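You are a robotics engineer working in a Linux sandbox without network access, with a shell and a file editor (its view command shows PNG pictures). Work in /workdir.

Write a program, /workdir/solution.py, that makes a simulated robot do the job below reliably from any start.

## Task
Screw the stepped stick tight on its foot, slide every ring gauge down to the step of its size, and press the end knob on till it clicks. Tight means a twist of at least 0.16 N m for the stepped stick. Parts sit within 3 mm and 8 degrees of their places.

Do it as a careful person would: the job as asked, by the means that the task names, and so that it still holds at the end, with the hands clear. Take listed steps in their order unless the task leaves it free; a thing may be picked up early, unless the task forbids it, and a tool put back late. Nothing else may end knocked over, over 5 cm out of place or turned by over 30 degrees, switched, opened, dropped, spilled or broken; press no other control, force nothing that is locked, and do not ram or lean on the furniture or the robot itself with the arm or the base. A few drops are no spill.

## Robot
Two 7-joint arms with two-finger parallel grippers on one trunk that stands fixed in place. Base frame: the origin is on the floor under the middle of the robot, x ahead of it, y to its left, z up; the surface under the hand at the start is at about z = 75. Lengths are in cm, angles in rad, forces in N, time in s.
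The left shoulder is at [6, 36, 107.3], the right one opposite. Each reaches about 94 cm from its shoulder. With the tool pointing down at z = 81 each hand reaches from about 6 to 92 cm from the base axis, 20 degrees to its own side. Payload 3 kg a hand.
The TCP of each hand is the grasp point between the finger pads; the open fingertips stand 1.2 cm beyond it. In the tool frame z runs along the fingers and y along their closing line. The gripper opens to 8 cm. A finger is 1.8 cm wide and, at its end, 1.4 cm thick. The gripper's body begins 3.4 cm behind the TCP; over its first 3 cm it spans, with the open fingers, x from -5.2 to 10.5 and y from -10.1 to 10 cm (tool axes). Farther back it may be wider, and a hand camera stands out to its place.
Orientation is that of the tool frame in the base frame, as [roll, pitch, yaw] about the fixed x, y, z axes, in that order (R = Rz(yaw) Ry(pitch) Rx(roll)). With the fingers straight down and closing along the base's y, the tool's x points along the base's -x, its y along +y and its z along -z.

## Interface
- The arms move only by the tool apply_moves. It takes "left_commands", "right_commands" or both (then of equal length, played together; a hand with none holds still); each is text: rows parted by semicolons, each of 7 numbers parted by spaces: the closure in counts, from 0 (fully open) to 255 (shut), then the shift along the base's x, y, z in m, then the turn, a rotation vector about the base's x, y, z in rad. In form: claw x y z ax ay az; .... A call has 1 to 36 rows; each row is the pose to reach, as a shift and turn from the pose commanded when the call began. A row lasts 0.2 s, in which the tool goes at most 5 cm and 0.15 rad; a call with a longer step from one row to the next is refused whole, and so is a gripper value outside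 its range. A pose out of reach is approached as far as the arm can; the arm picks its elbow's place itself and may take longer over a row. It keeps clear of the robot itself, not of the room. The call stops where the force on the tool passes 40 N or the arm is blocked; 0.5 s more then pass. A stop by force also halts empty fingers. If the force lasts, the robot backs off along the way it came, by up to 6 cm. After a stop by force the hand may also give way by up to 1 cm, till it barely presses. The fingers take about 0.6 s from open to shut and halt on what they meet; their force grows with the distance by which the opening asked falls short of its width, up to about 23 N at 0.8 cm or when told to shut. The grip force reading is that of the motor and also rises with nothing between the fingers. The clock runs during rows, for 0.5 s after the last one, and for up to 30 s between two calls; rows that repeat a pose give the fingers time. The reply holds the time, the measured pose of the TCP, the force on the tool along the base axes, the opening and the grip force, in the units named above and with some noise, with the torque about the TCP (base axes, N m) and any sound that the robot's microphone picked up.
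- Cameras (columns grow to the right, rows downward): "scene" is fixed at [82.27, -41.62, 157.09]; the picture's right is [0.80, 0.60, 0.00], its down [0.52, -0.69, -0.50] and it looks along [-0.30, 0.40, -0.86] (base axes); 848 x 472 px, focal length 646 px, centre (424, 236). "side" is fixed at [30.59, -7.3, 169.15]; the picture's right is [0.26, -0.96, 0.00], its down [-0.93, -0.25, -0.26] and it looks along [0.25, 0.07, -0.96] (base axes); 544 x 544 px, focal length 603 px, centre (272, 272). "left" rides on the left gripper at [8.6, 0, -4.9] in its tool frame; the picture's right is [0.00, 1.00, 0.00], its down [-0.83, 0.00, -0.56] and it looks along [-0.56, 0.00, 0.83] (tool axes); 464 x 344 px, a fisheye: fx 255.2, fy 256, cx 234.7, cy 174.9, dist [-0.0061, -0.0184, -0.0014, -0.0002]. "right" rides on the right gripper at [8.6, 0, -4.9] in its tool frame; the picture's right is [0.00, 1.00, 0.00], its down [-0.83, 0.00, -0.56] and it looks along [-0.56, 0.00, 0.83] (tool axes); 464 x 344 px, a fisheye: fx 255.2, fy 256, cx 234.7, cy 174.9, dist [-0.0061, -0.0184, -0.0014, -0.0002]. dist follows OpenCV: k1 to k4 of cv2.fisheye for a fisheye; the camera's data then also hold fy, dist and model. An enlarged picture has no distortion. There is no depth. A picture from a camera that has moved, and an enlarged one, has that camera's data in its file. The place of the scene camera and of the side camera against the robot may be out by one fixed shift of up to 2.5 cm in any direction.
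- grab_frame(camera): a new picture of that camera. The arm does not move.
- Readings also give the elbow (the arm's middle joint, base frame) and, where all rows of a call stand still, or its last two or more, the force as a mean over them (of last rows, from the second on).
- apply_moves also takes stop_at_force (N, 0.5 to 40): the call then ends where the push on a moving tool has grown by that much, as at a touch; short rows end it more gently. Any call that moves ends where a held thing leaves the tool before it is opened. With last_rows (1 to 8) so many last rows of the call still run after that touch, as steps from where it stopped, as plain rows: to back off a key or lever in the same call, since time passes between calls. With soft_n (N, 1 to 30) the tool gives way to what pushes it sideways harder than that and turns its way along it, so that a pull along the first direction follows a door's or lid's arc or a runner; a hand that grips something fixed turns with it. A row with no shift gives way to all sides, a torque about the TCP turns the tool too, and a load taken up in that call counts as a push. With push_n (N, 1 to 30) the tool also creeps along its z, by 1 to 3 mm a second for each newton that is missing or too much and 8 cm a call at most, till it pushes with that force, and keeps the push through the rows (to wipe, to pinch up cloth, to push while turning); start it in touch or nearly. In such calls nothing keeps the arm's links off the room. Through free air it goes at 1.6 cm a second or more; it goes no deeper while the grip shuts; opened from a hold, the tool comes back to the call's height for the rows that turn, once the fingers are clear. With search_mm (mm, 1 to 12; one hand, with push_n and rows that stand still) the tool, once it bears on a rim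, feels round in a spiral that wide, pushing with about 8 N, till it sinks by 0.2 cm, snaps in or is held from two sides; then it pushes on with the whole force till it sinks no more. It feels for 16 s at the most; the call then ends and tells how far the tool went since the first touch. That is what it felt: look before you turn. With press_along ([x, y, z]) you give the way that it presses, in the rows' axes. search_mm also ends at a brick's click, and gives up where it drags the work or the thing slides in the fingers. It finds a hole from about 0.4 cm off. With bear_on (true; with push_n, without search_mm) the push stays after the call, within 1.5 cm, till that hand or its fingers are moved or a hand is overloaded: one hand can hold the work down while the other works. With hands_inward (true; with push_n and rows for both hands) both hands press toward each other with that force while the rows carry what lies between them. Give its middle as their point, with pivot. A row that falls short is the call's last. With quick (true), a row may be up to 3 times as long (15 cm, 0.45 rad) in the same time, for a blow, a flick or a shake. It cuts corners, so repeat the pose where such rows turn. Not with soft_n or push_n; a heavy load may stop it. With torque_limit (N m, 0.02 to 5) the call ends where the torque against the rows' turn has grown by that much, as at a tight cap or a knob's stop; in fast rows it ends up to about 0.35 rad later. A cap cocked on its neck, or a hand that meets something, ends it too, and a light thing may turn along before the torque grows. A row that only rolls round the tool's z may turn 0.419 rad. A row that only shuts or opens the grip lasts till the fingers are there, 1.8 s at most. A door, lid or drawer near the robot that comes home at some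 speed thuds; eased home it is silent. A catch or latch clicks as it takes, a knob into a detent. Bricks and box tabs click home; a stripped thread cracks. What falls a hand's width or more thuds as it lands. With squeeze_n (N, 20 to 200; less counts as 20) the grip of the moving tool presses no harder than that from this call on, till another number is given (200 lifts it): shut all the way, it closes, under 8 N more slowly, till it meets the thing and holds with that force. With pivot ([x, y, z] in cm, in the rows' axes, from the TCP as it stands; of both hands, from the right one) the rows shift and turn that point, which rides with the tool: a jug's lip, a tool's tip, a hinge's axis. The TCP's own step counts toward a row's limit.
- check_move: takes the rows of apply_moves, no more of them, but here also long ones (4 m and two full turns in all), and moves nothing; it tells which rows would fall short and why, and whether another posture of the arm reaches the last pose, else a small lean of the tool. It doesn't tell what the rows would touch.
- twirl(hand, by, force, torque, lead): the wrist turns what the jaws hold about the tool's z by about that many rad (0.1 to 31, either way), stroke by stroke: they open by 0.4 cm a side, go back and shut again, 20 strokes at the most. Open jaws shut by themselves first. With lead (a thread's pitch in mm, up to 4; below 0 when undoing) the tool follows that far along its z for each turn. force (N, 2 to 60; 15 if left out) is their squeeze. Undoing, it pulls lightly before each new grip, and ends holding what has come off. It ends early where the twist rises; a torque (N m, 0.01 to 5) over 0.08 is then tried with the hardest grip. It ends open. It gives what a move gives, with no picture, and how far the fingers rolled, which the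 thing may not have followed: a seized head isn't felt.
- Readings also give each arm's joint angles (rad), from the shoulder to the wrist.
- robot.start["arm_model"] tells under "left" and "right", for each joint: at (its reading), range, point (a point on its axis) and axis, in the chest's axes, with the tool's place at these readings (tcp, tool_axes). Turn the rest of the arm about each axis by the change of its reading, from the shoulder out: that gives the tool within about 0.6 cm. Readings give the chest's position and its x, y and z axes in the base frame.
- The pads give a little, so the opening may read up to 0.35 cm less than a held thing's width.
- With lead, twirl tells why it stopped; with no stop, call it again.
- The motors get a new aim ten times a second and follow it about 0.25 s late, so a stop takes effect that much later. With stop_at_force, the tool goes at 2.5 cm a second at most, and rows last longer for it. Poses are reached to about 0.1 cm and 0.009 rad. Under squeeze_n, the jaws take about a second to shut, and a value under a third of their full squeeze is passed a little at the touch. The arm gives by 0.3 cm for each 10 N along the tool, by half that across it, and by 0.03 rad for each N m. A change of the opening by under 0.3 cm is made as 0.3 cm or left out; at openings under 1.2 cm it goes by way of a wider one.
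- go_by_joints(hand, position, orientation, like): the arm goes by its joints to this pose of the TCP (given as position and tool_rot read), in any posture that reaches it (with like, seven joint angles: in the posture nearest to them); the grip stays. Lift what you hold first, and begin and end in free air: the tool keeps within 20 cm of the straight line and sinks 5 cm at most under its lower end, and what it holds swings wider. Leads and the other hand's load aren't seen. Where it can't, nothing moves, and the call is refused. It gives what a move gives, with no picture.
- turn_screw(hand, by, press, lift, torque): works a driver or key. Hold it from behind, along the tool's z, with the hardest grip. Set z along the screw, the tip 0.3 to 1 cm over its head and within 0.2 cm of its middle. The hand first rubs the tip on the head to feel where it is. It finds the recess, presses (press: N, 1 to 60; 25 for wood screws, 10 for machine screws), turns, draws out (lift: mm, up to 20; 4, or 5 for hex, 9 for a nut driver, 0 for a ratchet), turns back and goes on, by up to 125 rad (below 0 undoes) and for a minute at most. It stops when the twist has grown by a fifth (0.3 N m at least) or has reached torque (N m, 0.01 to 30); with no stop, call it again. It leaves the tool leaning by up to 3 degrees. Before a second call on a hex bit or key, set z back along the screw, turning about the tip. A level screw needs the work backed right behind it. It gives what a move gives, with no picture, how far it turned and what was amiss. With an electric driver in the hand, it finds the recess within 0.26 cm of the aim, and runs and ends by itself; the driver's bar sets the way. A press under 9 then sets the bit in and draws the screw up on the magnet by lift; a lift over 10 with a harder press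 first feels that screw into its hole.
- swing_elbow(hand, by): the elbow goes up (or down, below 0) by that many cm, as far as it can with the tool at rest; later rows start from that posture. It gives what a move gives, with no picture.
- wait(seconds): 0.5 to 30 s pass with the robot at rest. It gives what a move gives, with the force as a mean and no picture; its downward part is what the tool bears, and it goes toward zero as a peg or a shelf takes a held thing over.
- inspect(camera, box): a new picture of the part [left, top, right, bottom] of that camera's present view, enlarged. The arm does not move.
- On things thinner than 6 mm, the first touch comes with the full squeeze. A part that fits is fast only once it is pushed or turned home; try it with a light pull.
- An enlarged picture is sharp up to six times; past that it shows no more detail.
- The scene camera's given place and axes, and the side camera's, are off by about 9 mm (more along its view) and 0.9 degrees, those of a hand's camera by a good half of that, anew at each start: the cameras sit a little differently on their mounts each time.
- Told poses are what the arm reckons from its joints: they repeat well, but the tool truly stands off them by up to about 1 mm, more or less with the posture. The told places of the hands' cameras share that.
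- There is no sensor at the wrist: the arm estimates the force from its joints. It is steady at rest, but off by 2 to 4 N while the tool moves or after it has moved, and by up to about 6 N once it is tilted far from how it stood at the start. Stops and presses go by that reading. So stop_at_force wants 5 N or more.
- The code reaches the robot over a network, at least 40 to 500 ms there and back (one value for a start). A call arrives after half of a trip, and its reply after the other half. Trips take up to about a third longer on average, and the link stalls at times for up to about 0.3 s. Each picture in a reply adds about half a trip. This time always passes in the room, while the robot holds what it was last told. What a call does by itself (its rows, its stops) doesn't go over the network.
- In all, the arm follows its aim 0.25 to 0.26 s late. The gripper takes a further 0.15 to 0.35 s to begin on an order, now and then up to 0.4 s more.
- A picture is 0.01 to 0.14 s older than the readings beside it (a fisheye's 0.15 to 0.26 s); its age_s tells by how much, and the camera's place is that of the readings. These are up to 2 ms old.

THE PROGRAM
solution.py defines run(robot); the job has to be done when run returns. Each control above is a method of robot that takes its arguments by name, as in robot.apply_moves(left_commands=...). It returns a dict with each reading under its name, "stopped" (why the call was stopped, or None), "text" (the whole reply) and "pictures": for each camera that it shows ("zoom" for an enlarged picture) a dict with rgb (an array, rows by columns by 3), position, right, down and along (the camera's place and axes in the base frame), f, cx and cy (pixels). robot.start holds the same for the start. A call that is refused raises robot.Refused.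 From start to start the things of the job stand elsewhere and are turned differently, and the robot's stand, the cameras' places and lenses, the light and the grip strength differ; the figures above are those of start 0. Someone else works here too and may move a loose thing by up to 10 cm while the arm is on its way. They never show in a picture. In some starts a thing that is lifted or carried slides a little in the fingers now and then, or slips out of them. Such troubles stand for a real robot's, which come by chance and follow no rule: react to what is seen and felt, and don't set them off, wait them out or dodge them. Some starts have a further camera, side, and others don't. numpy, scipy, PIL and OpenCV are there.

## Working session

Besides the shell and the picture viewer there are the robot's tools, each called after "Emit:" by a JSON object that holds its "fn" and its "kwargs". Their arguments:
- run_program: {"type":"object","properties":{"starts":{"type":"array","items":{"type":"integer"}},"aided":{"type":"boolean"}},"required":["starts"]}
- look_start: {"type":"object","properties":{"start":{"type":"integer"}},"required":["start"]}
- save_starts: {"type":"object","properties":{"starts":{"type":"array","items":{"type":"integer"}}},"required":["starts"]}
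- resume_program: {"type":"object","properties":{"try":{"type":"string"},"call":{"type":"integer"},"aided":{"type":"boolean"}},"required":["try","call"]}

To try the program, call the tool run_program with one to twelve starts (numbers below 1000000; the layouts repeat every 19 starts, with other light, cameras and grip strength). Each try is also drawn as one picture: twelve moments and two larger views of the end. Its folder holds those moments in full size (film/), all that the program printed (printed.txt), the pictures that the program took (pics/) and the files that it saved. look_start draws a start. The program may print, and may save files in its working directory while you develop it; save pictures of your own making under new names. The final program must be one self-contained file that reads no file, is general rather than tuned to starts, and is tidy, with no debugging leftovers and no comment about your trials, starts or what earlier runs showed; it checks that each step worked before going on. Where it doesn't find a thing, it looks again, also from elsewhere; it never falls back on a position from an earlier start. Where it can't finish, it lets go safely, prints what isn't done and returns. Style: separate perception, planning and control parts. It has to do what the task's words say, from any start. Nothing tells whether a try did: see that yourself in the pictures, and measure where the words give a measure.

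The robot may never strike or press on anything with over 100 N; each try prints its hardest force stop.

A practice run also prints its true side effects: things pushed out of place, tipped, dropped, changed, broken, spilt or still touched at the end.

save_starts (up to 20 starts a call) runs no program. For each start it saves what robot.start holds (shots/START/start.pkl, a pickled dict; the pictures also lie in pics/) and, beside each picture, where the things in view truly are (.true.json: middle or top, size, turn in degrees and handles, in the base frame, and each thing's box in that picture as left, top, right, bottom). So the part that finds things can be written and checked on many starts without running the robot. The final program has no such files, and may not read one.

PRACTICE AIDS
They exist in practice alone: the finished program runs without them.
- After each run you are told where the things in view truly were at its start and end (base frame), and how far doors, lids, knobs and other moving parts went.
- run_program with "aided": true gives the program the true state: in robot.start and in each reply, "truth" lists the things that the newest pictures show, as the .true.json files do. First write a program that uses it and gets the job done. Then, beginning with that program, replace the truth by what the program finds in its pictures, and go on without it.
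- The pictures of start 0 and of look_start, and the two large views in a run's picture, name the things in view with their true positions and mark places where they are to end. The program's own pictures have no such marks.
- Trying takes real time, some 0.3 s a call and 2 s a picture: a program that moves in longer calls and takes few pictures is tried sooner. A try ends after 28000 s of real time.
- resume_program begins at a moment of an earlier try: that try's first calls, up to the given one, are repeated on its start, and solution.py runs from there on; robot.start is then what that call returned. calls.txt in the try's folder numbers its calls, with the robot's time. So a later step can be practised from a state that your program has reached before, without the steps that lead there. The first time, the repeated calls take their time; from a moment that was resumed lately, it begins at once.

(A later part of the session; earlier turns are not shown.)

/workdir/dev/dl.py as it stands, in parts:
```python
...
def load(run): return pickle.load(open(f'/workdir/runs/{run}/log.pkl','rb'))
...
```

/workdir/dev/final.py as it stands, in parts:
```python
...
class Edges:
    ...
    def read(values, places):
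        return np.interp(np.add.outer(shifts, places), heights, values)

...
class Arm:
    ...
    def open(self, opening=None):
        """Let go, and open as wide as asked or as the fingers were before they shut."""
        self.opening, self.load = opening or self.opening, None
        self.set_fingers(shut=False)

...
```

Emit:
{"fn": "run_program", "kwargs": {"starts": [570018,2276,2108,2200], "aided": true}}

```text
start 570018: the program ran to its end; ended at 829 s after 367 calls; force stops 0; side effects: none; picture: runs/049_start570018/film.png
truly, at the start (base frame, cm): blue ring gauge middle [52.9, -27.1, 75.4], turned 31.0 degrees; orange ring gauge middle [79.5, 1.6, 75.4], turned 4.0 degrees; green ring gauge middle [65.3, -16.9, 76.4], turned 29.0 degrees; purple ring gauge middle [59.1, -5.3, 75.4], turned -164.0 degrees; yellow ring gauge middle [75.4, -31.8, 76.4], turned -156.0 degrees; red ring gauge middle [64.6, -0.4, 75.4], turned 105.0 degrees; teal ring gauge middle [72.8, -40.8, 75.4], turned -94.0 degrees; stepped stick middle [74.0, -7.7, 77.2], turned -38.0 degrees; end knob middle [67.6, -5.6, 76.9], turned 27.0 degrees; stick board middle [68.5, 8.5, 76.0], turned -90.0 degrees; crucible carriage middle [60.0, 28.0, 75.9], turned -93.0 degrees
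truly, at the end (base frame, cm): blue ring gauge middle [70.5, -8.5, 78.9], turned -28.0 degrees; orange ring gauge middle [70.5, -8.5, 80.4], turned 1.0 degrees; green ring gauge middle [70.5, -8.5, 82.0], turned 47.0 degrees; purple ring gauge middle [70.5, -8.5, 83.6], turned -154.0 degrees; yellow ring gauge middle [70.5, -8.5, 85.2], turned 175.0 degrees; red ring gauge middle [70.5, -8.5, 86.8], turned 154.0 degrees; teal ring gauge middle [70.5, -8.5, 88.4], turned -115.0 degrees; stepped stick middle [70.5, -8.5, 83.6], turned 175.0 degrees; end knob middle [70.5, -8.5, 90.6], turned 34.0 degrees
Done: the stick is tight, and the rings and the knob are on.

start 2276: the program ran to its end; ended at 1009 s after 478 calls; force stops 0; side effects: none; picture: runs/049_start2276/film.png
truly, at the start (base frame, cm): blue ring gauge middle [59.7, -1.8, 75.4], turned 92.0 degrees; orange ring gauge middle [64.7, -33.4, 76.3], turned -157.0 degrees; green ring gauge middle [57.3, -43.1, 75.4], turned 114.0 degrees; purple ring gauge middle [44.7, -22.7, 75.4], turned 125.0 degrees; yellow ring gauge middle [61.2, -16.2, 76.0], turned -110.0 degrees; red ring gauge middle [46.2, -3.8, 75.4], turned -151.0 degrees; teal ring gauge middle [75.8, -19.0, 75.4], turned 10.0 degrees; stepped stick middle [78.2, -3.9, 76.2], turned 147.0 degrees; end knob middle [72.4, -22.8, 75.9], turned 105.0 degrees; gauge board middle [59.7, -24.9, 75.8], turned -92.0 degrees; stick board middle [63.5, 8.5, 76.0], turned -90.0 degrees; crucible carriage middle [55.0, 28.0, 75.9], turned -93.0 degrees
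truly, at the end (base frame, cm): blue ring gauge middle [65.5, -8.5, 78.9], turned 93.0 degrees; orange ring gauge middle [65.5, -8.5, 80.4], turned -58.0 degrees; green ring gauge middle [65.5, -8.5, 82.0], turned 79.0 degrees; purple ring gauge middle [65.5, -8.5, 83.6], turned 124.0 degrees; yellow ring gauge middle [65.5, -8.5, 85.2], turned 150.0 degrees; red ring gauge middle [65.5, -8.5, 86.8], turned -139.0 degrees; teal ring gauge middle [65.5, -8.5, 88.4], turned 18.0 degrees; stepped stick middle [65.5, -8.5, 83.6], turned 169.0 degrees; end knob middle [65.5, -8.5, 90.6], turned 115.0 degrees; flask cradle middle [55.0, 36.5, 76.3], turned -86.0 degrees
Setback: the right arm was stopped: stopped in row 1 (right hand): the held thing left the tool; the commanded
Setback: the purple ring gauge is not where it was.
Done: the stick is tight, and the rings and the knob are on.

start 2108: the program ran to its end; ended at 983 s after 508 calls; force stops 0; side effects: none; picture: runs/049_start2108/film.png
truly, at the start (base frame, cm): blue ring gauge middle [52.9, -27.1, 75.4], turned 31.0 degrees; orange ring gauge middle [79.5, 1.6, 75.4], turned 4.0 degrees; green ring gauge middle [65.3, -16.9, 76.4], turned 29.0 degrees; purple ring gauge middle [59.1, -5.3, 75.4], turned -164.0 degrees; yellow ring gauge middle [75.4, -31.8, 76.4], turned -156.0 degrees; red ring gauge middle [64.6, -0.4, 75.4], turned 105.0 degrees; teal ring gauge middle [72.8, -40.8, 75.4], turned -94.0 degrees; stepped stick middle [74.0, -7.7, 77.2], turned -38.0 degrees; end knob middle [67.6, -5.6, 76.9], turned 27.0 degrees; stick board middle [68.5, 8.5, 76.0], turned -90.0 degrees; crucible carriage middle [60.0, 28.0, 75.9], turned -93.0 degrees
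truly, at the end (base frame, cm): blue ring gauge middle [70.5, -8.5, 78.9], turned -38.0 degrees; orange ring gauge middle [70.5, -8.5, 80.4], turned 3.0 degrees; green ring gauge middle [70.5, -8.5, 82.0], turned 49.0 degrees; purple ring gauge middle [70.5, -8.5, 83.6], turned -156.0 degrees; yellow ring gauge middle [70.5, -8.5, 85.2], turned 155.0 degrees; red ring gauge middle [70.5, -8.5, 86.8], turned 154.0 degrees; teal ring gauge middle [70.5, -8.5, 88.4], turned -35.0 degrees; stepped stick middle [70.5, -8.5, 83.6], turned 13.0 degrees; end knob middle [70.5, -8.5, 90.6], turned 27.0 degrees
Setback: the right camera does not show the foot well.
Setback: the right arm finds no way.
Done: the stick is tight, and the rings and the knob are on.

start 2200: the program ran to its end; ended at 752 s after 357 calls; force stops 0; side effects: none; picture: runs/049_start2200/film.png
truly, at the start (base frame, cm): blue ring gauge middle [59.7, -1.8, 75.4], turned 92.0 degrees; orange ring gauge middle [64.7, -33.4, 76.3], turned -157.0 degrees; green ring gauge middle [57.3, -43.1, 75.4], turned 114.0 degrees; purple ring gauge middle [44.7, -22.7, 75.4], turned 125.0 degrees; yellow ring gauge middle [61.2, -16.2, 76.0], turned -110.0 degrees; red ring gauge middle [46.2, -3.8, 75.4], turned -151.0 degrees; teal ring gauge middle [75.8, -19.0, 75.4], turned 10.0 degrees; stepped stick middle [78.2, -3.9, 76.2], turned 147.0 degrees; end knob middle [72.4, -22.8, 75.9], turned 105.0 degrees; gauge board middle [59.7, -24.9, 75.8], turned -92.0 degrees; stick board middle [63.5, 8.5, 76.0], turned -90.0 degrees; crucible carriage middle [55.0, 28.0, 75.9], turned -93.0 degrees
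truly, at the end (base frame, cm): blue ring gauge middle [65.5, -8.5, 78.9], turned 92.0 degrees; orange ring gauge middle [65.5, -8.5, 80.4], turned -67.0 degrees; green ring gauge middle [65.5, -8.5, 82.0], turned 134.0 degrees; purple ring gauge middle [65.5, -8.5, 83.6], turned 5.0 degrees; yellow ring gauge middle [65.5, -8.5, 85.2], turned -167.0 degrees; red ring gauge middle [65.5, -8.5, 86.8], turned -141.0 degrees; teal ring gauge middle [65.5, -8.5, 88.4], turned 20.0 degrees; stepped stick middle [65.5, -8.5, 83.6], turned 134.0 degrees; end knob middle [65.5, -8.5, 90.6], turned 116.0 degrees; flask cradle middle [55.0, 36.5, 76.3], turned -86.0 degrees
Done: the stick is tight, and the rings and the knob are on.
```

```bash
cd /workdir/dev; head -30 ../runs/049_start2108/trace.txt | cut -c1-200; cat > h8.py <<'E'
exec(open('dl.py').read())
D=load(sys.argv[1])
for i,p in enumerate(D['log']):
    if p['tag']=='calibrate': print(i,p['cam'],round(p['t']),np.round(p['position']),end='; ')
E
python3 h8.py 049_start2108
```

```text
    0 #0 survey 
   23 #27 take_posture left [ 0.67 -0.36 -0.34] -> [ 0.37 -0.34 -0.06] at [ 55.  22. 116.]
Setback: the right camera does not show the foot well.
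   78 #78 recover 
   82 #81 survey 
  194 #180    calibrate [(array([ 0.3 , -0.19,  0.26, -0.01, -0.  , -0.  ]), array([ 0.03, -0.04,  0.  ])), (array([ 1.08, -0.4 ,  0.22,  0.01,  0.  , -0.  ]), array([-0.03,  0.04,  0.  ]))]
  194 #180    read_scene p89 foot [70.51 -8.56 75.  ] step [74.1 -7.8 77.2] 85; blue [ 52.8 -27.3  75.4] 0; oran [79.5  1.6 75.4] 0; gree [ 65.3 -16.9  76.4] 0; purp [59.1 -5.4 75.4] 0; yell [ 75.4 -3
  194 #180 mount_stick 
  194 #180 put_aside end knob
  232 #184    find_again p90 end kn 0.41 moved[-0.16  0.02  0.  ] tilt 0.0 err[-0.2   0.03 -0.15] tilt 0/10
  239 #187    take right h-20 t-1 c0.3 w1.82 z77.21
  245 #191      down 2.02 of 2.00  F [ 0.1 -0.7  0.2] over -14.64
  248 #194    find_again p91 end kn 0.68 moved[ 0.19 -0.09  0.  ] tilt 0.0 err[ 0.05 -0.06  0.05] tilt 0/0
  248 #194 mount_stick 
  258 #198    find_again p92 steppe 0.68 moved[0.   0.09 0.02] tilt 85.0 err[ 0.04 -0.01  0.03] tilt 85/85
  265 #201    take right h-140 t85 c0.6 w1.08 z78.37
  272 #205    find_in_hand p94 steppe 0.67 moved[ 0.61  0.5  -0.  ] tilt 4.6 err[ 0.01 -0.04  0.04] tilt 5/5
Setback: the right arm finds no way.
  273 #206 recover 
  279 #208      down 1.74 of 15.00 TOUCH F [ 1.4 -1.6 -1.7] over -1.41
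  282 #210 survey 
  287 #214    stick_on_foot p95 None
  327 #264    read_scene p131 foot [70.51 -8.56 75.  ] step [80.5 -2.4 82. ] 0; blue [ 52.8 -27.3  75.4] 0; oran [79.6  1.6 75.4] 0; gree [ 65.3 -16.9  76.4] 0; purp [59.1 -5.4 75.4] 0; yell [ 75.5 -3
  327 #264 mount_stick 
  372 #272    find_again p132 steppe 0.58 moved[0.03 0.05 0.  ] tilt 0.0 err[ 0.   -0.05  0.05] tilt 0/0
  378 #275    take right h20 t12 c0.9 w1.10 z87.99
  384 #281    find_in_hand p134 steppe 0.65 moved[0.   0.   0.04] tilt 0.2 err[ 0.07 -0.03  0.06] tilt 0/0
  384 #281    axis_as_seen p134 [0.03 0.02 0.  ]
  389 #283      down 1.77 of 2.33 TOUCH F [-0.5 -1.9 -3. ] over 0.56
  390 #284 screw_stick 
36 right 54 [ 70.  -7. 108.]; 37 right 58 [70. -8. 94.]; 38 right 62 [69. -1. 95.]; 39 right 68 [ 64. -15.  93.]; 40 right 74 [58. -7. 93.]; 41 right 78 [ 53. -16. 100.]; 79 left 131 [ 70.  -8. 108.]; 80 left 135 [70. -8. 94.]; 81 left 139 [64. -6. 95.]; 82 left 148 [59. -8. 93.]; 83 left 152 [ 54. -16. 100.]; 84 right 170 [ 71.  -9. 108.]; 85 right 174 [71. -9. 94.]; 86 right 179 [70. -3. 95.]; 87 right 184 [ 65. -16.  93.]; 88 right 190 [59. -8. 93.]; 89 right 194 [ 54. -17. 100.]; 
```

```bash
cd /workdir/dev; ls; cat build.sh; wc -l p?_*.py; awk 'length>120' p?_*.py | head
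```

```text
build.sh
c0.py
c1.py
calls.py
dbg.py
dl.py
ds.py
e1.py
e10.py
e11.py
e12.py
e2.py
e3.py
e4.py
e5.py
e6.py
e7.py
e8.py
e9.py
ed.py
ev.sh
exp2.py
exp_base.py
f1.py
f2.py
final.py
g1.py
g2.py
g3.py
g4.py
g5.py
g6.py
g7.py
g8.py
g9.py
h1.py
h2.py
h3.py
h4.py
h5.py
h6.py
h7.py
h8.py
k1.py
k2.py
k3.py
k4.py
k5.py
k6.py
k7.py
lib.py
lib_old.py
m1.py
mk_close.py
mk_knob.py
p0_head.py
p1_geom.py
p2_parts.py
p3_view.py
p4_colour.py
p5_fit.py
p6_find.py
p6_relief.py
p6_scene.py
p7_plan.py
p8_arm.py
p9_job.py
res.py
s1.py
s2.py
s3.py
s4.py
s5.py
s6.py
s7.py
s8.py
sheet.py
sheet2.py
stress.py
t_45.py
t_cal.py
t_col.py
t_col2.py
t_cover.py
t_elb.py
t_foot.py
t_foot2.py
t_guess.py
t_ih.py
t_ih2.py
t_kin.py
t_legs.py
t_loc.py
t_ov.py
t_p2.py
t_park.py
t_peg.py
t_plan.py
t_rel.py
t_route.py
t_seat.py
t_shape.py
t_shape2.py
t_stick.py
t_sv.py
t_wood.py
u1.py
u2.py
u3.py
v1.py
v2.py
wrap.py
x30.py
x_elb.py
x_hang.py
x_res.py
#!/bin/sh
cd /workdir/dev
cat p0_head.py p1_geom.py p2_parts.py p3_view.py p4_colour.py p5_fit.py p6_find.py p6_relief.py p6_scene.py p7_plan.py p8_arm.py p9_job.py > final.py
cat final.py "$@" > ../solution.py
python3 -c "import runpy; runpy.run_path('/workdir/solution.py')" && wc -l final.py
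    15 p0_head.py
   180 p1_geom.py
   112 p2_parts.py
   177 p3_view.py
   107 p4_colour.py
   168 p5_fit.py
   296 p6_find.py
   118 p6_relief.py
   151 p6_scene.py
   347 p7_plan.py
   146 p8_arm.py
   504 p9_job.py
  2321 total
```

```bash
cd /workdir/dev; cat p0_head.py p1_geom.py p2_parts.py p3_view.py p4_colour.py
```

```text
"""Assemble the gauge stand: screw on the stepped stick, slide the ring gauges down, press on the end knob.

The file has these parts: geometry, what is known of the parts and the gripper, perception, planning,
control, and the job itself. Lengths are in cm and angles in rad unless a name says otherwise.
"""
import contextlib
import functools
import itertools
from dataclasses import dataclass, field, replace

import cv2
import numpy as np
from scipy import ndimage
from scipy.spatial.transform import Rotation


# ======================================================================================================
# Geometry
# ======================================================================================================

UP = np.array([0.0, 0.0, 1.0])
FINGERS_DOWN = np.diag([1.0, -1.0, -1.0])
STRETCHED_ELBOW = 0.55


def unit(v):
    v = np.asarray(v, float)
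    return v / np.maximum(np.linalg.norm(v, axis=-1, keepdims=True), 1e-12)


def turn(vector):
    """Rotation matrix of a rotation vector."""
    return Rotation.from_rotvec(np.asarray(vector, float)).as_matrix()


def turn_vector(matrix):
    return Rotation.from_matrix(matrix).as_rotvec()


def turn_onto(a, b):
    """Shortest rotation that takes direction a onto direction b."""
    normal = np.cross(a, b)
    if np.linalg.norm(normal) < 1e-9:
        normal = across(a)[0]
    return turn(unit(normal) * angle_between(a, b))


def angle_between(a, b):
    return float(np.arctan2(np.linalg.norm(np.cross(a, b)), np.dot(a, b)))


def across(axis):
    """Two unit vectors square to the axis; the first is level."""
    first = np.cross(UP, axis)
    first = unit(first) if np.linalg.norm(first) > 1e-6 else np.array([1.0, 0.0, 0.0])
    return first, np.cross(axis, first)


def wrap(angle):
    return (angle + np.pi) % (2 * np.pi) - np.pi


def level(heading):
    return np.array([np.cos(heading), np.sin(heading), 0.0])


def tool_axes(heading, tilt):
    """Fingers down, camera toward the heading, then tilted so that the camera's side rises."""
    return turn(np.multiply.outer(heading, UP)) @ FINGERS_DOWN @ turn(np.multiply.outer(tilt, [0.0, 1.0, 0.0]))


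def all_pairs(first, second):
    """Every combination of two lists of degrees, as two arrays in rad."""
    return np.radians(np.array(list(itertools.product(first, second)), float).T)


@dataclass(frozen=True)
class Pose:
    p: np.ndarray
    R: np.ndarray

    def to_world(self, points):
        return np.asarray(points) @ self.R.T + self.p

    def to_local(self, points):
        return (np.asarray(points) - self.p) @ self.R

    def shifted(self, shift):
        return Pose(self.p + shift, self.R)

    def swing_and_twist(self):
        """The tool's lean from straight down (a level rotation vector) and its heading before that lean."""
        lean = turn_onto(-UP, self.R[:, 2])
        x = lean.T @ self.R[:, 0]
        return turn_vector(lean), float(np.arctan2(x[1], x[0]))


def poses_between(start, goal, laps=0, step=4.0, step_angle=0.13):
    """Evenly spaced poses after start up to goal; laps adds whole turns about the upright."""
    swing0, twist0 = start.swing_and_twist()
    swing1, twist1 = goal.swing_and_twist()
    twist = wrap(twist1 - twist0) + 2 * np.pi * laps
    angle = np.linalg.norm(swing1 - swing0) + abs(twist)
    count = int(max(1, np.ceil(np.linalg.norm(goal.p - start.p) / step), np.ceil(angle / step_angle)))
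    share = np.arange(1, count + 1)[:, None] / count
    axes = turn(swing0 + share * (swing1 - swing0)) @ turn((twist0 + share * twist) * UP) @ FINGERS_DOWN
    return [Pose(p, R) for p, R in zip(start.p + share * (goal.p - start.p), axes)]


class Kinematics:
    """One arm's joints, worked for many postures at a time."""

    def __init__(self, model, chest_position, chest_axes):
        chest = Pose(np.array(chest_position, float), np.array(chest_axes, float).T)
        self.rest = np.array(model["at"], float)
        self.low, self.high = np.array(model["range"], float).T
        self.points = chest.to_world(model["point"])
        self.axes = unit(np.array(model["axis"], float) @ chest.R.T)
        axes = Rotation.from_matrix(chest.R @ np.array(model["tool_axes"], float).T).as_matrix()
        self.tool = Pose(chest.to_world(model["tcp"]), axes)
        self.shoulder = self.points[0]
        self.cross = np.array([np.cross(axis, np.eye(3)).T for axis in self.axes])

    def forward(self, joints):
        """For N postures: the TCP, the tool's axes, and each joint's point and axis."""
        delta = np.atleast_2d(joints) - self.rest
        R = np.broadcast_to(np.eye(3), (len(delta), 3, 3))
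        shift = np.zeros((len(delta), 3))
        points, axes = np.empty((2, len(delta), 7, 3))
        for j, (point, axis, K) in enumerate(zip(self.points, self.axes, self.cross)):
            points[:, j], axes[:, j] = R @ point + shift, R @ axis
            angle = delta[:, j, None, None]
            R = R @ (np.eye(3) + np.sin(angle) * K + (1 - np.cos(angle)) * (K @ K))
            shift = points[:, j] - R @ point
        return R @ self.tool.p + shift, R @ self.tool.R, points, axes

    def solve(self, positions, rotations, seeds, rounds=12):
        """Postures near the seeds for N poses, and whether each is reached."""
        joints = np.array(np.broadcast_to(seeds, (len(positions), 7)))
        for _ in range(rounds + 1):
            tcp, R, points, axes = self.forward(joints)
            miss = np.hstack([(positions - tcp) / 30, turn_vector(rotations @ R.transpose(0, 2, 1))])
            size = np.linalg.norm(miss, axis=1)
            if size.max() < 1e-3:
                break
            J = np.concatenate([np.cross(axes, tcp[:, None] - points) / 30, axes], axis=2)
            gain = np.linalg.solve(J.transpose(0, 2, 1) @ J + 2e-3 * np.eye(6), miss[..., None])
            step = (J @ gain)[..., 0]
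            step *= np.minimum(1, 0.5 / np.maximum(np.abs(step).max(axis=1, keepdims=True), 1e-9))
            joints = np.clip(joints + step, self.low + 0.02, self.high - 0.02)
            joints[:, 3] = np.maximum(joints[:, 3], STRETCHED_ELBOW)
        return joints, size < 4e-3

    def slack(self, joints):
        """How far each posture is from a joint's end or a stretched elbow."""
        room = np.minimum(joints - self.low, self.high - joints).min(axis=-1)
        return np.minimum(room, joints[..., 3] - STRETCHED_ELBOW)

    def elbow_up(self, positions, rotations):
        """Postures with the elbow up for N poses, and whether each is reached."""
        wrist = positions - 20 * rotations[:, :, 2] - self.shoulder
        bearing = np.arctan2(wrist[:, 1], wrist[:, 0])
        seeds = np.tile([0.0, 0.5, 0.0, 1.7, 0.0, 1.1, 0.0], (len(positions), 1))
        seeds[:, 0] = bearing * np.sign(self.axes[0, 2])
        _, R, _, axes = self.forward(seeds)
        lean = np.cross(R[:, :, 2], rotations[:, :, 2])
        cosine = np.sum(R[:, :, 2] * rotations[:, :, 2], axis=1)
        R = turn(unit(lean) * np.arccos(np.clip(cosine, -1, 1))[:, None]) @ R
        roll = np.arctan2(np.sum(R[:, :, 1] * rotations[:, :, 0], axis=1),
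                          np.sum(R[:, :, 0] * rotations[:, :, 0], axis=1))
        middle = (self.low[6] + self.high[6]) / 2
        seeds[:, 6] = middle + wrap(roll * np.sign(self.axes[6] @ self.tool.R[:, 2]) - middle)
        return self.solve(positions, rotations, seeds, rounds=20)

    def swivelled(self, joints):
        """Postures close to this one that leave the tool where it is, the nearest to elbow up first."""
        tcp, R, _, _ = self.forward(joints)
        to_usual = (self.elbow_up(tcp, R)[0][0] - joints) * (1, 1, 1, 0, 0, 0, 0)
        seeds = joints + np.vstack([np.outer([1.0, 0.7, 0.4, 0.0], to_usual),
                                    np.outer([-0.3, 0.3, -0.6, 0.6, -0.9, 0.9], [1, 0, -1, 0, 0, 0, 0])])
        postures, reached = self.solve(tcp.repeat(len(seeds), axis=0), R.repeat(len(seeds), axis=0), seeds)
        sway = np.linalg.norm(self.forward((postures + joints) / 2)[0] - tcp, axis=1)
        close = reached & (sway < 6.0) & (np.abs(postures - joints).max(axis=1) < 1.4)
        return sorted(postures[close], key=lambda posture: np.linalg.norm((posture - joints - to_usual)[:3]))

    def along(self, joints, path):
        """The postures along a path of poses, or None if the arm can't follow it."""
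        postures = []
        for pose in path:
            joints, reached = self.solve(pose.p[None], pose.R[None], joints, rounds=6)
            if not reached[0]:
                return None
            postures.append(joints[0])
        return np.array(postures)


# ======================================================================================================
# What is known of the parts and the gripper
# ======================================================================================================

class Shape:
    """A turned shape, given by its profile as (height, radius) from its lower end.

    bore is the radius of a hole right through, grip the stretch of heights that the pads are to take,
    and seat the height on the stick at which its lower end belongs."""

    def __init__(self, name, profile, bore=0.0, grip=None, seat=None):
        self.name, self.bore, self.grip, self.seat = name, bore, grip, seat
        self.profile = np.array(profile, float)
        self.slabs = np.array([(a[0], b[0], a[1], b[1]) for a, b in zip(profile, profile[1:]) if b[0] > a[0]])
        self.length = self.profile[-1, 0]
        self.radius = self.profile[:, 1].max()
        self.surface = self.points_apart(0.13)
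        self.sparse_surface = self.points_apart(0.6)

    def radius_at(self, height):
        return float(np.interp(height, *self.profile.T))

    def height_at(self, radii):
        """How high the shape reaches at these distances from its axis."""
        heights = np.linspace(self.length, 0, 300)
        reach = np.maximum.accumulate(np.interp(heights, *self.profile.T))
        return np.append(heights, 0.0)[np.searchsorted(reach, radii)]

    def points_apart(self, spacing):
        corners = np.vstack([(0, self.bore), self.profile, (self.length, self.bore)])
        line = np.vstack([np.linspace(a, b, int(np.linalg.norm(b - a) / spacing) + 2)[1:]
                          for a, b in zip(corners, corners[1:])])
        return np.vstack([circle(radius, int(6.3 * radius / spacing) + 3) + UP * z for z, radius in line])


def circle(radius, count):
    angle = np.linspace(0, 2 * np.pi, count, endpoint=False)
    return radius * np.stack([np.cos(angle), np.sin(angle), 0 * angle], axis=1)


TABLE = 75.0
COLLAR, STEP, STEP_COUNT, RING_HEIGHT = 1.8, 1.6, 7, 0.9
BOSS_TOP, STUD_TOP, THREAD_PITCH_MM = 1.6, 2.7, 1.25
BOARD_TOP, PEG_RADIUS = 1.0, 0.45
LEAFLET_TOP, LEAFLET_SLOPE = 27.0, 1.38

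# The two wooden boards: their sides, the top of their pegs, and where pegs may stand whichever way round they lie.
BOARDS = [((16, 16), 1.6, [(x, y) for x in (-5.5, 0, 5.5) for y in (-5.5, 0, 5.5) if x or y]
           + [(-2.75, 0), (2.75, 0), (0, -2.75), (0, 2.75)]),
          ((8, 14), 2.0, [(0, -3.5), (0, 3.5)])]


def stick_profile():
    profile = [(0, 1.62), (0.08, 1.7), (COLLAR - 0.08, 1.7), (COLLAR, 1.62), (COLLAR, 1.165)]
    for k in range(STEP_COUNT):
        top, radius = COLLAR + STEP * (k + 1), 1.165 - 0.1 * k
        profile += [(top - 0.1, radius), (top, radius - 0.1)]
    return profile + [(13.0, 0.35), (13.8, 0.35), (13.9, 0.25)]


FOOT = Shape("foot", [(0, 4.8), (0.65, 4.8), (0.8, 4.65), (0.8, 2.1), (BOSS_TOP - 0.1, 2.1), (BOSS_TOP, 2.0),
                      (BOSS_TOP, 0.4), (STUD_TOP, 0.4)])
STICK = Shape("stepped stick", stick_profile(), grip=(12.05, 12.75), seat=0.0)
STICK_BALANCE = (3.9, 4.9)
KNOB = Shape("end knob", [(0, 0.95), (1.45, 0.95), (1.57, 0.92), (1.68, 0.82), (1.77, 0.67), (1.84, 0.48), (1.9, 0.1)],
             grip=(0.8, 1.45), seat=13.05)
KNOB_GROOVE = 0.9
RINGS = [Shape(f"{colour} ring gauge", [(0, 1.47 - 0.1 * k), (RING_HEIGHT, 1.47 - 0.1 * k)], bore=1.2 - 0.1 * k,
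               grip=(0.0, RING_HEIGHT), seat=COLLAR + STEP * k)
         for k, colour in enumerate(["blue", "orange", "green", "purple", "yellow", "red", "teal"])]
LOOSE = [STICK, *RINGS, KNOB]


def hull_points(sections, spacing):
    """Points on the skin of a body whose sections are rectangles (z, x from, x to, y from, y to)."""
    sections = np.array(sections, float)
    layers = np.vstack([np.linspace(a, b, int(np.abs(b - a).max() / spacing) + 2)
                        for a, b in zip(sections, sections[1:])])
    points = []
    for k, (z, x0, x1, y0, y1) in enumerate(layers):
        xs, ys = (np.linspace(a, b, 2 * int(abs(b - a) / spacing / 2 + 0.9) + 1) for a, b in ((x0, x1), (y0, y1)))
        points += [(x, y, z) for x in xs for y in ys if k == 0 or x in (x0, x1) or y in (y0, y1)]
    return np.unique(np.array(points), axis=0)


HAND_BODY = np.vstack([
    hull_points([(-3.4, -1.3, 1.3, -10, 10), (-4.7, -1.9, 1.9, -10, 10), (-8, -2.6, 2.6, -10, 10),
                 (-10, -3.1, 3.1, -10, 10), (-15.5, -3.1, 3.1, -9.2, 9.2)], 1.0),           # housing and handle
    hull_points([(-3.8, -5.2, -2.8, -1.8, 1.8), (-7.6, -5.2, -2.8, -1.8, 1.8)], 0.7),       # box at its back
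    hull_points([(-3.3, 8.6, 9.3, -1.5, 1.5), (-5.3, 6.8, 10.6, -1.5, 1.5), (-7.3, 8, 8.8, -1.5, 1.5)], 0.7),
    hull_points([(-6.5, 7.4, 8.6, -0.6, 0.6), (-10.2, 2.0, 3.2, -0.6, 0.6)], 0.6),          # camera and its stalk
    *(circle(5.5, 30) - UP * depth for depth in np.arange(11.0, 28.0, 1.5))])               # wrist

# The radii of balls around the forearm: evenly spaced from the elbow to the wrist, then one on the wrist's inner side.
FOREARM, BESIDE_WRIST = np.array([10.5, 8.5, 7.0, 6.0, 6.0, 6.0, 6.0, 5.5, 5.5, 5.5]), 8.0


@functools.lru_cache(maxsize=None)
def finger_points(opening, shut_to=None):
    """Points on both fingers at an opening, and on the way they go when they shut to a narrower one."""
    inner, outer = (shut_to or opening) / 2, opening / 2
    one = hull_points([(1.2, -0.7, 0.7, inner, outer + 1.4), (1.0, -0.9, 0.9, inner, outer + 1.4),
                       (-0.6, -0.9, 0.9, inner, outer + 1.5), (-2.0, -1.0, 1.0, inner + 1.0, outer + 2.6),
                       (-3.4, -1.0, 1.0, inner + 1.0, outer + 2.6)], 0.45)
    return np.vstack([one, one * (1, -1, 1)])


def on_pads(points):
    """Which points (tool frame) lie well within the pads, seen along the closing line."""
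    x, z = np.abs(points[..., 0]), np.abs(points[..., 2] - 0.3)
    return (x < 0.78) & (z < 0.78) & (x + z < 1.4)

# ======================================================================================================
# Perception: pictures and parts
# ======================================================================================================

class Mount:
    """How a camera truly sits against its told place, and the colour cast of its pictures.

    offset is what the arm that carries it must add to its told positions to agree with the other arm."""

    def __init__(self):
        self.error = np.zeros(6)
        self.offset = np.zeros(3)
        self.cast = np.zeros(2)

    def correct(self, told, extra=0.0):
        error = self.error + extra
        return Pose(told.to_world(error[:3]) + self.offset, told.R @ turn(error[3:]))


def camera_pose(picture):
    axes = np.array([picture["right"], picture["down"], picture["along"]], float).T
    return Pose(np.array(picture["position"], float), Rotation.from_matrix(axes).as_matrix())


class View:
    """A picture without distortion, and its camera."""

    def __init__(self, rgb, told, focal, centre, mount):
        self.rgb, self.told, self.focal, self.mount = rgb, told, focal, mount
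        self.centre = np.array(centre, float) - 0.5
        self.size = np.array(rgb.shape[1::-1])
        self.maps = {}

    @property
    def pose(self):
        return self.mount.correct(self.told)

    def project(self, points, pose=None):
        local = (pose or self.pose).to_local(points)
        flat, depth = local[..., :2], local[..., 2:]
        return np.where(depth > 0.5, flat / np.maximum(depth, 0.5), 50.0) * self.focal + self.centre

    def rays(self, pixels):
        image = (np.asarray(pixels, float) - self.centre) / self.focal
        return unit(np.concatenate([image, np.ones(image.shape[:-1] + (1,))], axis=-1)) @ self.pose.R.T

    def at_height(self, pixels, z):
        rays, eye = self.rays(pixels), self.pose.p
        return eye + rays * ((z - eye[2]) / np.minimum(rays[..., 2:], -1e-3))

    def inside(self, pixels, border=0):
        return np.all((pixels >= border) & (pixels <= self.size - 1 - border), axis=-1)

    def scale_at(self, point):
        """Pixels to the cm at a point."""
        return self.focal / self.pose.to_local(point)[2]


def once_per_view(make):
    """Keep the latest map that a function has made of a view with that view."""
    @functools.wraps(make)
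    def kept(view, *arguments):
        if make not in view.maps or view.maps[make][0] != arguments:
            view.maps[make] = arguments, make(view, *arguments)
        return view.maps[make][1]
    return kept


def sample(image, pixels):
    """The image's values at any array of pixel places."""
    pixels = np.asarray(pixels, np.float32)
    flat = pixels.reshape(-1, 2)
    padded = np.resize(flat, (-(-len(flat) // 1024), 1024, 2))
    values = cv2.remap(image, padded, None, cv2.INTER_LINEAR, borderMode=cv2.BORDER_REPLICATE)
    return values.reshape((-1,) + image.shape[2:])[:len(flat)].reshape(pixels.shape[:-1] + image.shape[2:])


@dataclass(frozen=True)
class Part:
    """A turned part at a place: its shape, the middle of its lower end and its axis."""
    shape: Shape
    origin: np.ndarray
    axis: np.ndarray

    @classmethod
    def around(cls, shape, middle, axis):
        return cls(shape, middle - axis * shape.length / 2, axis)

    def at(self, height):
        return self.origin + height * self.axis

    @property
    def middle(self):
        return self.at(self.shape.length / 2)

    @property
    def tilt(self):
        return angle_between(self.axis, UP)

    @property
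    def lies(self):
        return self.tilt > 0.6

    @property
    def frame(self):
        return Pose(self.origin, np.array([*across(self.axis), self.axis]).T)

    def flipped(self):
        return Part.around(self.shape, self.middle, -self.axis)

    def moved(self, change):
        """Shifted by the first three numbers and leaned about its middle by the last two."""
        return Part.around(self.shape, self.middle + change[:3], unit(self.axis + change[3:] @ across(self.axis)))

    def seen_from(self, pose):
        return Part(self.shape, pose.to_local(self.origin), self.axis @ pose.R)

    def carried_by(self, pose):
        return Part(self.shape, pose.to_world(self.origin), pose.R @ self.axis)

    def hit_by(self, starts, rays):
        """Which of the rays meet the part."""
        frame = self.frame
        starts, rays = frame.to_local(starts)[..., None, :], (rays @ frame.R)[..., None, :]
        z, dz = starts[..., 2], np.where(np.abs(rays[..., 2]) < 1e-6, 1e-6, rays[..., 2])
        a, b, c = (np.sum((u * v)[..., :2], axis=-1) for u, v in ((rays, rays), (rays, starts), (starts, starts)))
        low, high, r_low, r_high = self.shape.slabs.T
        enter, leave = np.maximum(np.sort([(low - z) / dz, (high - z) / dz], axis=0), 0)
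        slope = (r_high - r_low) / (high - low)
        r, dr = r_low + slope * (z - low), slope * dz
        A, B, C = a - dr ** 2, b - r * dr, c - r ** 2
        nearest = np.clip(-B / np.where(np.abs(A) < 1e-9, 1e-9, A), enter, leave)
        within = np.any([(A * t + 2 * B) * t + C < 0 for t in (enter, leave, nearest)], axis=0)
        beside_bore = np.any([(a * t + 2 * b) * t + c > self.shape.bore ** 2 for t in (enter, leave)], axis=0)
        return np.any(within & beside_bore & (leave > enter), axis=-1)

    def rim_points(self, rims, spacing):
        """Points on rims, the rim's direction at each, and the direction that leads off the material."""
        frame = self.frame
        circles = [circle(1.0, int(np.clip(6.3 * radius / spacing, 16, 120))) @ frame.R.T for _, radius in rims]
        points = np.vstack([self.at(z) + radius * out for (z, radius), out in zip(rims, circles)])
        off = np.vstack([out * (-1 if radius == self.shape.bore else 1) for (_, radius), out in zip(rims, circles)])
        return points, np.cross(self.axis, off), off

    def silhouette(self, eye, spacing=0.12):
        """Points of the part's outline as seen from the eye, and the outward direction at each."""
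        start = eye - self.origin
        height = start @ self.axis
        distance = max(np.linalg.norm(start - height * self.axis), 1e-6)
        toward = unit(start - height * self.axis)
        holes = [(0, self.shape.bore), (self.shape.length, self.shape.bore)] if self.shape.bore else []
        points, tangents, _ = ([rows] for rows in self.rim_points([*self.shape.profile, *holes], spacing))
        for low, high, r_low, r_high in self.shape.slabs:
            slope = (r_high - r_low) / (high - low)
            cosine = (r_low + slope * (height - low)) / distance
            count = int((high - low) * distance / np.linalg.norm(start) / spacing)
            if abs(cosine) < 1 and count:
                z = low + (high - low) * (np.arange(count)[:, None] + 0.5) / count
                for sign in (1, -1):
                    out = cosine * toward + sign * np.sqrt(1 - cosine ** 2) * np.cross(self.axis, toward)
                    points.append(self.origin + z * self.axis + (r_low + slope * (z - low)) * out)
                    tangents.append(np.tile(self.axis + slope * out, (count, 1)))
        points, tangents = np.vstack(points), np.vstack(tangents)
        normals = unit(np.cross(points - eye, tangents))
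        ahead, behind = (self.hit_by(eye, unit(points + nudge * normals - eye)) for nudge in (0.004, -0.004))
        normals[ahead] *= -1
        return points[ahead != behind], normals[ahead != behind]

    def visible_rims(self, eye, rims, spacing=0.12):
        """The points of these rims that the eye sees, and the direction off the material at each."""
        points, tangents, off = self.rim_points(rims, spacing)
        back = unit(eye - points)
        normals = unit(np.cross(back, tangents))
        normals *= np.sign(np.sum(normals * off, axis=1))[:, None]
        seen = ~self.hit_by(points + 0.01 * back + 0.005 * off, back)
        return points[seen], normals[seen]

# ======================================================================================================
# Perception: colours
# ======================================================================================================

TABLE_TINT = np.array([0.26, -0.29])
USUAL_BRIGHTNESS = 95.0

# For each ring: in which direction (degrees) its tint lies from the table's, within how much, and how far at least.
RING_TINTS = dict(zip(RINGS, [(130, 18, 0.62), (299, 16, 0.25), (215, 22, 0.3), (68, 20, 0.3), (263, 18, 0.25),
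                              (0, 22, 0.3), (175, 14, 0.45)]))


def ramp(value, zero, one):
    return np.clip((value - zero) / (one - zero), 0, 1).astype(np.float32)


@once_per_view
def smooth(view):
    return cv2.GaussianBlur(view.rgb.astype(np.float32), (0, 0), 0.8)


def raw_tint(colour):
    """Red and blue against green, in logarithms: it does not change with shade, and grey is zero."""
    log = np.log(colour + 6)
    return log[..., [0, 2]] - log[..., [1]]


def colour_cast(view):
    """The cast of a camera, from a picture that shows mostly table."""
    tints, cast = raw_tint(smooth(view)).reshape(-1, 2) - TABLE_TINT, np.zeros(2)
    for spread in (0.22, 0.12, 0.06, 0.05):
        near = tints[np.linalg.norm(tints - cast, axis=1) < spread]
        cast = np.median(near, axis=0) if len(near) else cast
    return cast


@once_per_view
def tint(view):
    return (raw_tint(smooth(view)) - view.mount.cast).astype(np.float32)


@once_per_view
def off_wood(view):
    """For each pixel how far its tint is from the table's, and in which direction (degrees)."""
    a, b = np.moveaxis(tint(view) - TABLE_TINT, -1, 0)
    return np.hypot(a, b), np.degrees(np.arctan2(b, a))


@once_per_view
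def table_brightness(view):
    green = smooth(view)[..., 1]
    wood = green[(off_wood(view)[0] < 0.06) & (green > 35)]
    return np.median(wood) if len(wood) > 4000 else USUAL_BRIGHTNESS


@once_per_view
def lightness(view):
    """Brightness with the table's in this picture as 1."""
    return smooth(view)[..., 1] / table_brightness(view)


@once_per_view
def greyness(view):
    return ramp(np.linalg.norm(tint(view), axis=-1), 0.30, 0.17)


@once_per_view
def looks_wooden(view):
    coloured = ramp(np.linalg.norm(tint(view), axis=-1), 0.22, 0.28)
    return coloured * ramp(off_wood(view)[0], 0.27, 0.2) * ramp(lightness(view), 0.12, 0.22)


@once_per_view
def looks_dark(view):
    dull = ramp(np.linalg.norm(tint(view), axis=-1), 0.5, 0.4)
    return np.maximum(greyness(view) * ramp(lightness(view), 1.5, 1.1), dull * ramp(lightness(view), 0.55, 0.35))


@once_per_view
def looks_black(view):
    return ramp(np.linalg.norm(tint(view), axis=-1), 0.24, 0.12) * ramp(lightness(view), 1.15, 0.8)


@once_per_view
def looks_metal(view):
    return greyness(view) * ramp(lightness(view), 0.5, 0.9)


@once_per_view
def has_tint_of(view, ring):
    direction, spread, least = RING_TINTS[ring]
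    distance, angle = off_wood(view)
    return ramp(distance, least - 0.1, least + 0.05) * ramp(np.abs((angle - direction + 180) % 360 - 180),
                                                            spread + 8, spread - 2)


@once_per_view
def looks_like(view, shape):
    """For each pixel how much it looks like the part; of a ring, the bright face most."""
    if shape in RING_TINTS:
        tinted, brightness = has_tint_of(view, shape), smooth(view).max(axis=-1)
        face = np.percentile(brightness[tinted > 0.5], 90) if (tinted > 0.5).any() else 255
        return tinted * ramp(brightness, -0.3 * face, face)
    if shape is KNOB:
        return looks_dark(view) * ramp(np.log(lightness(view) + 0.02), 0.5, -1.9)
    return looks_metal(view) if shape is STICK else looks_dark(view)
```

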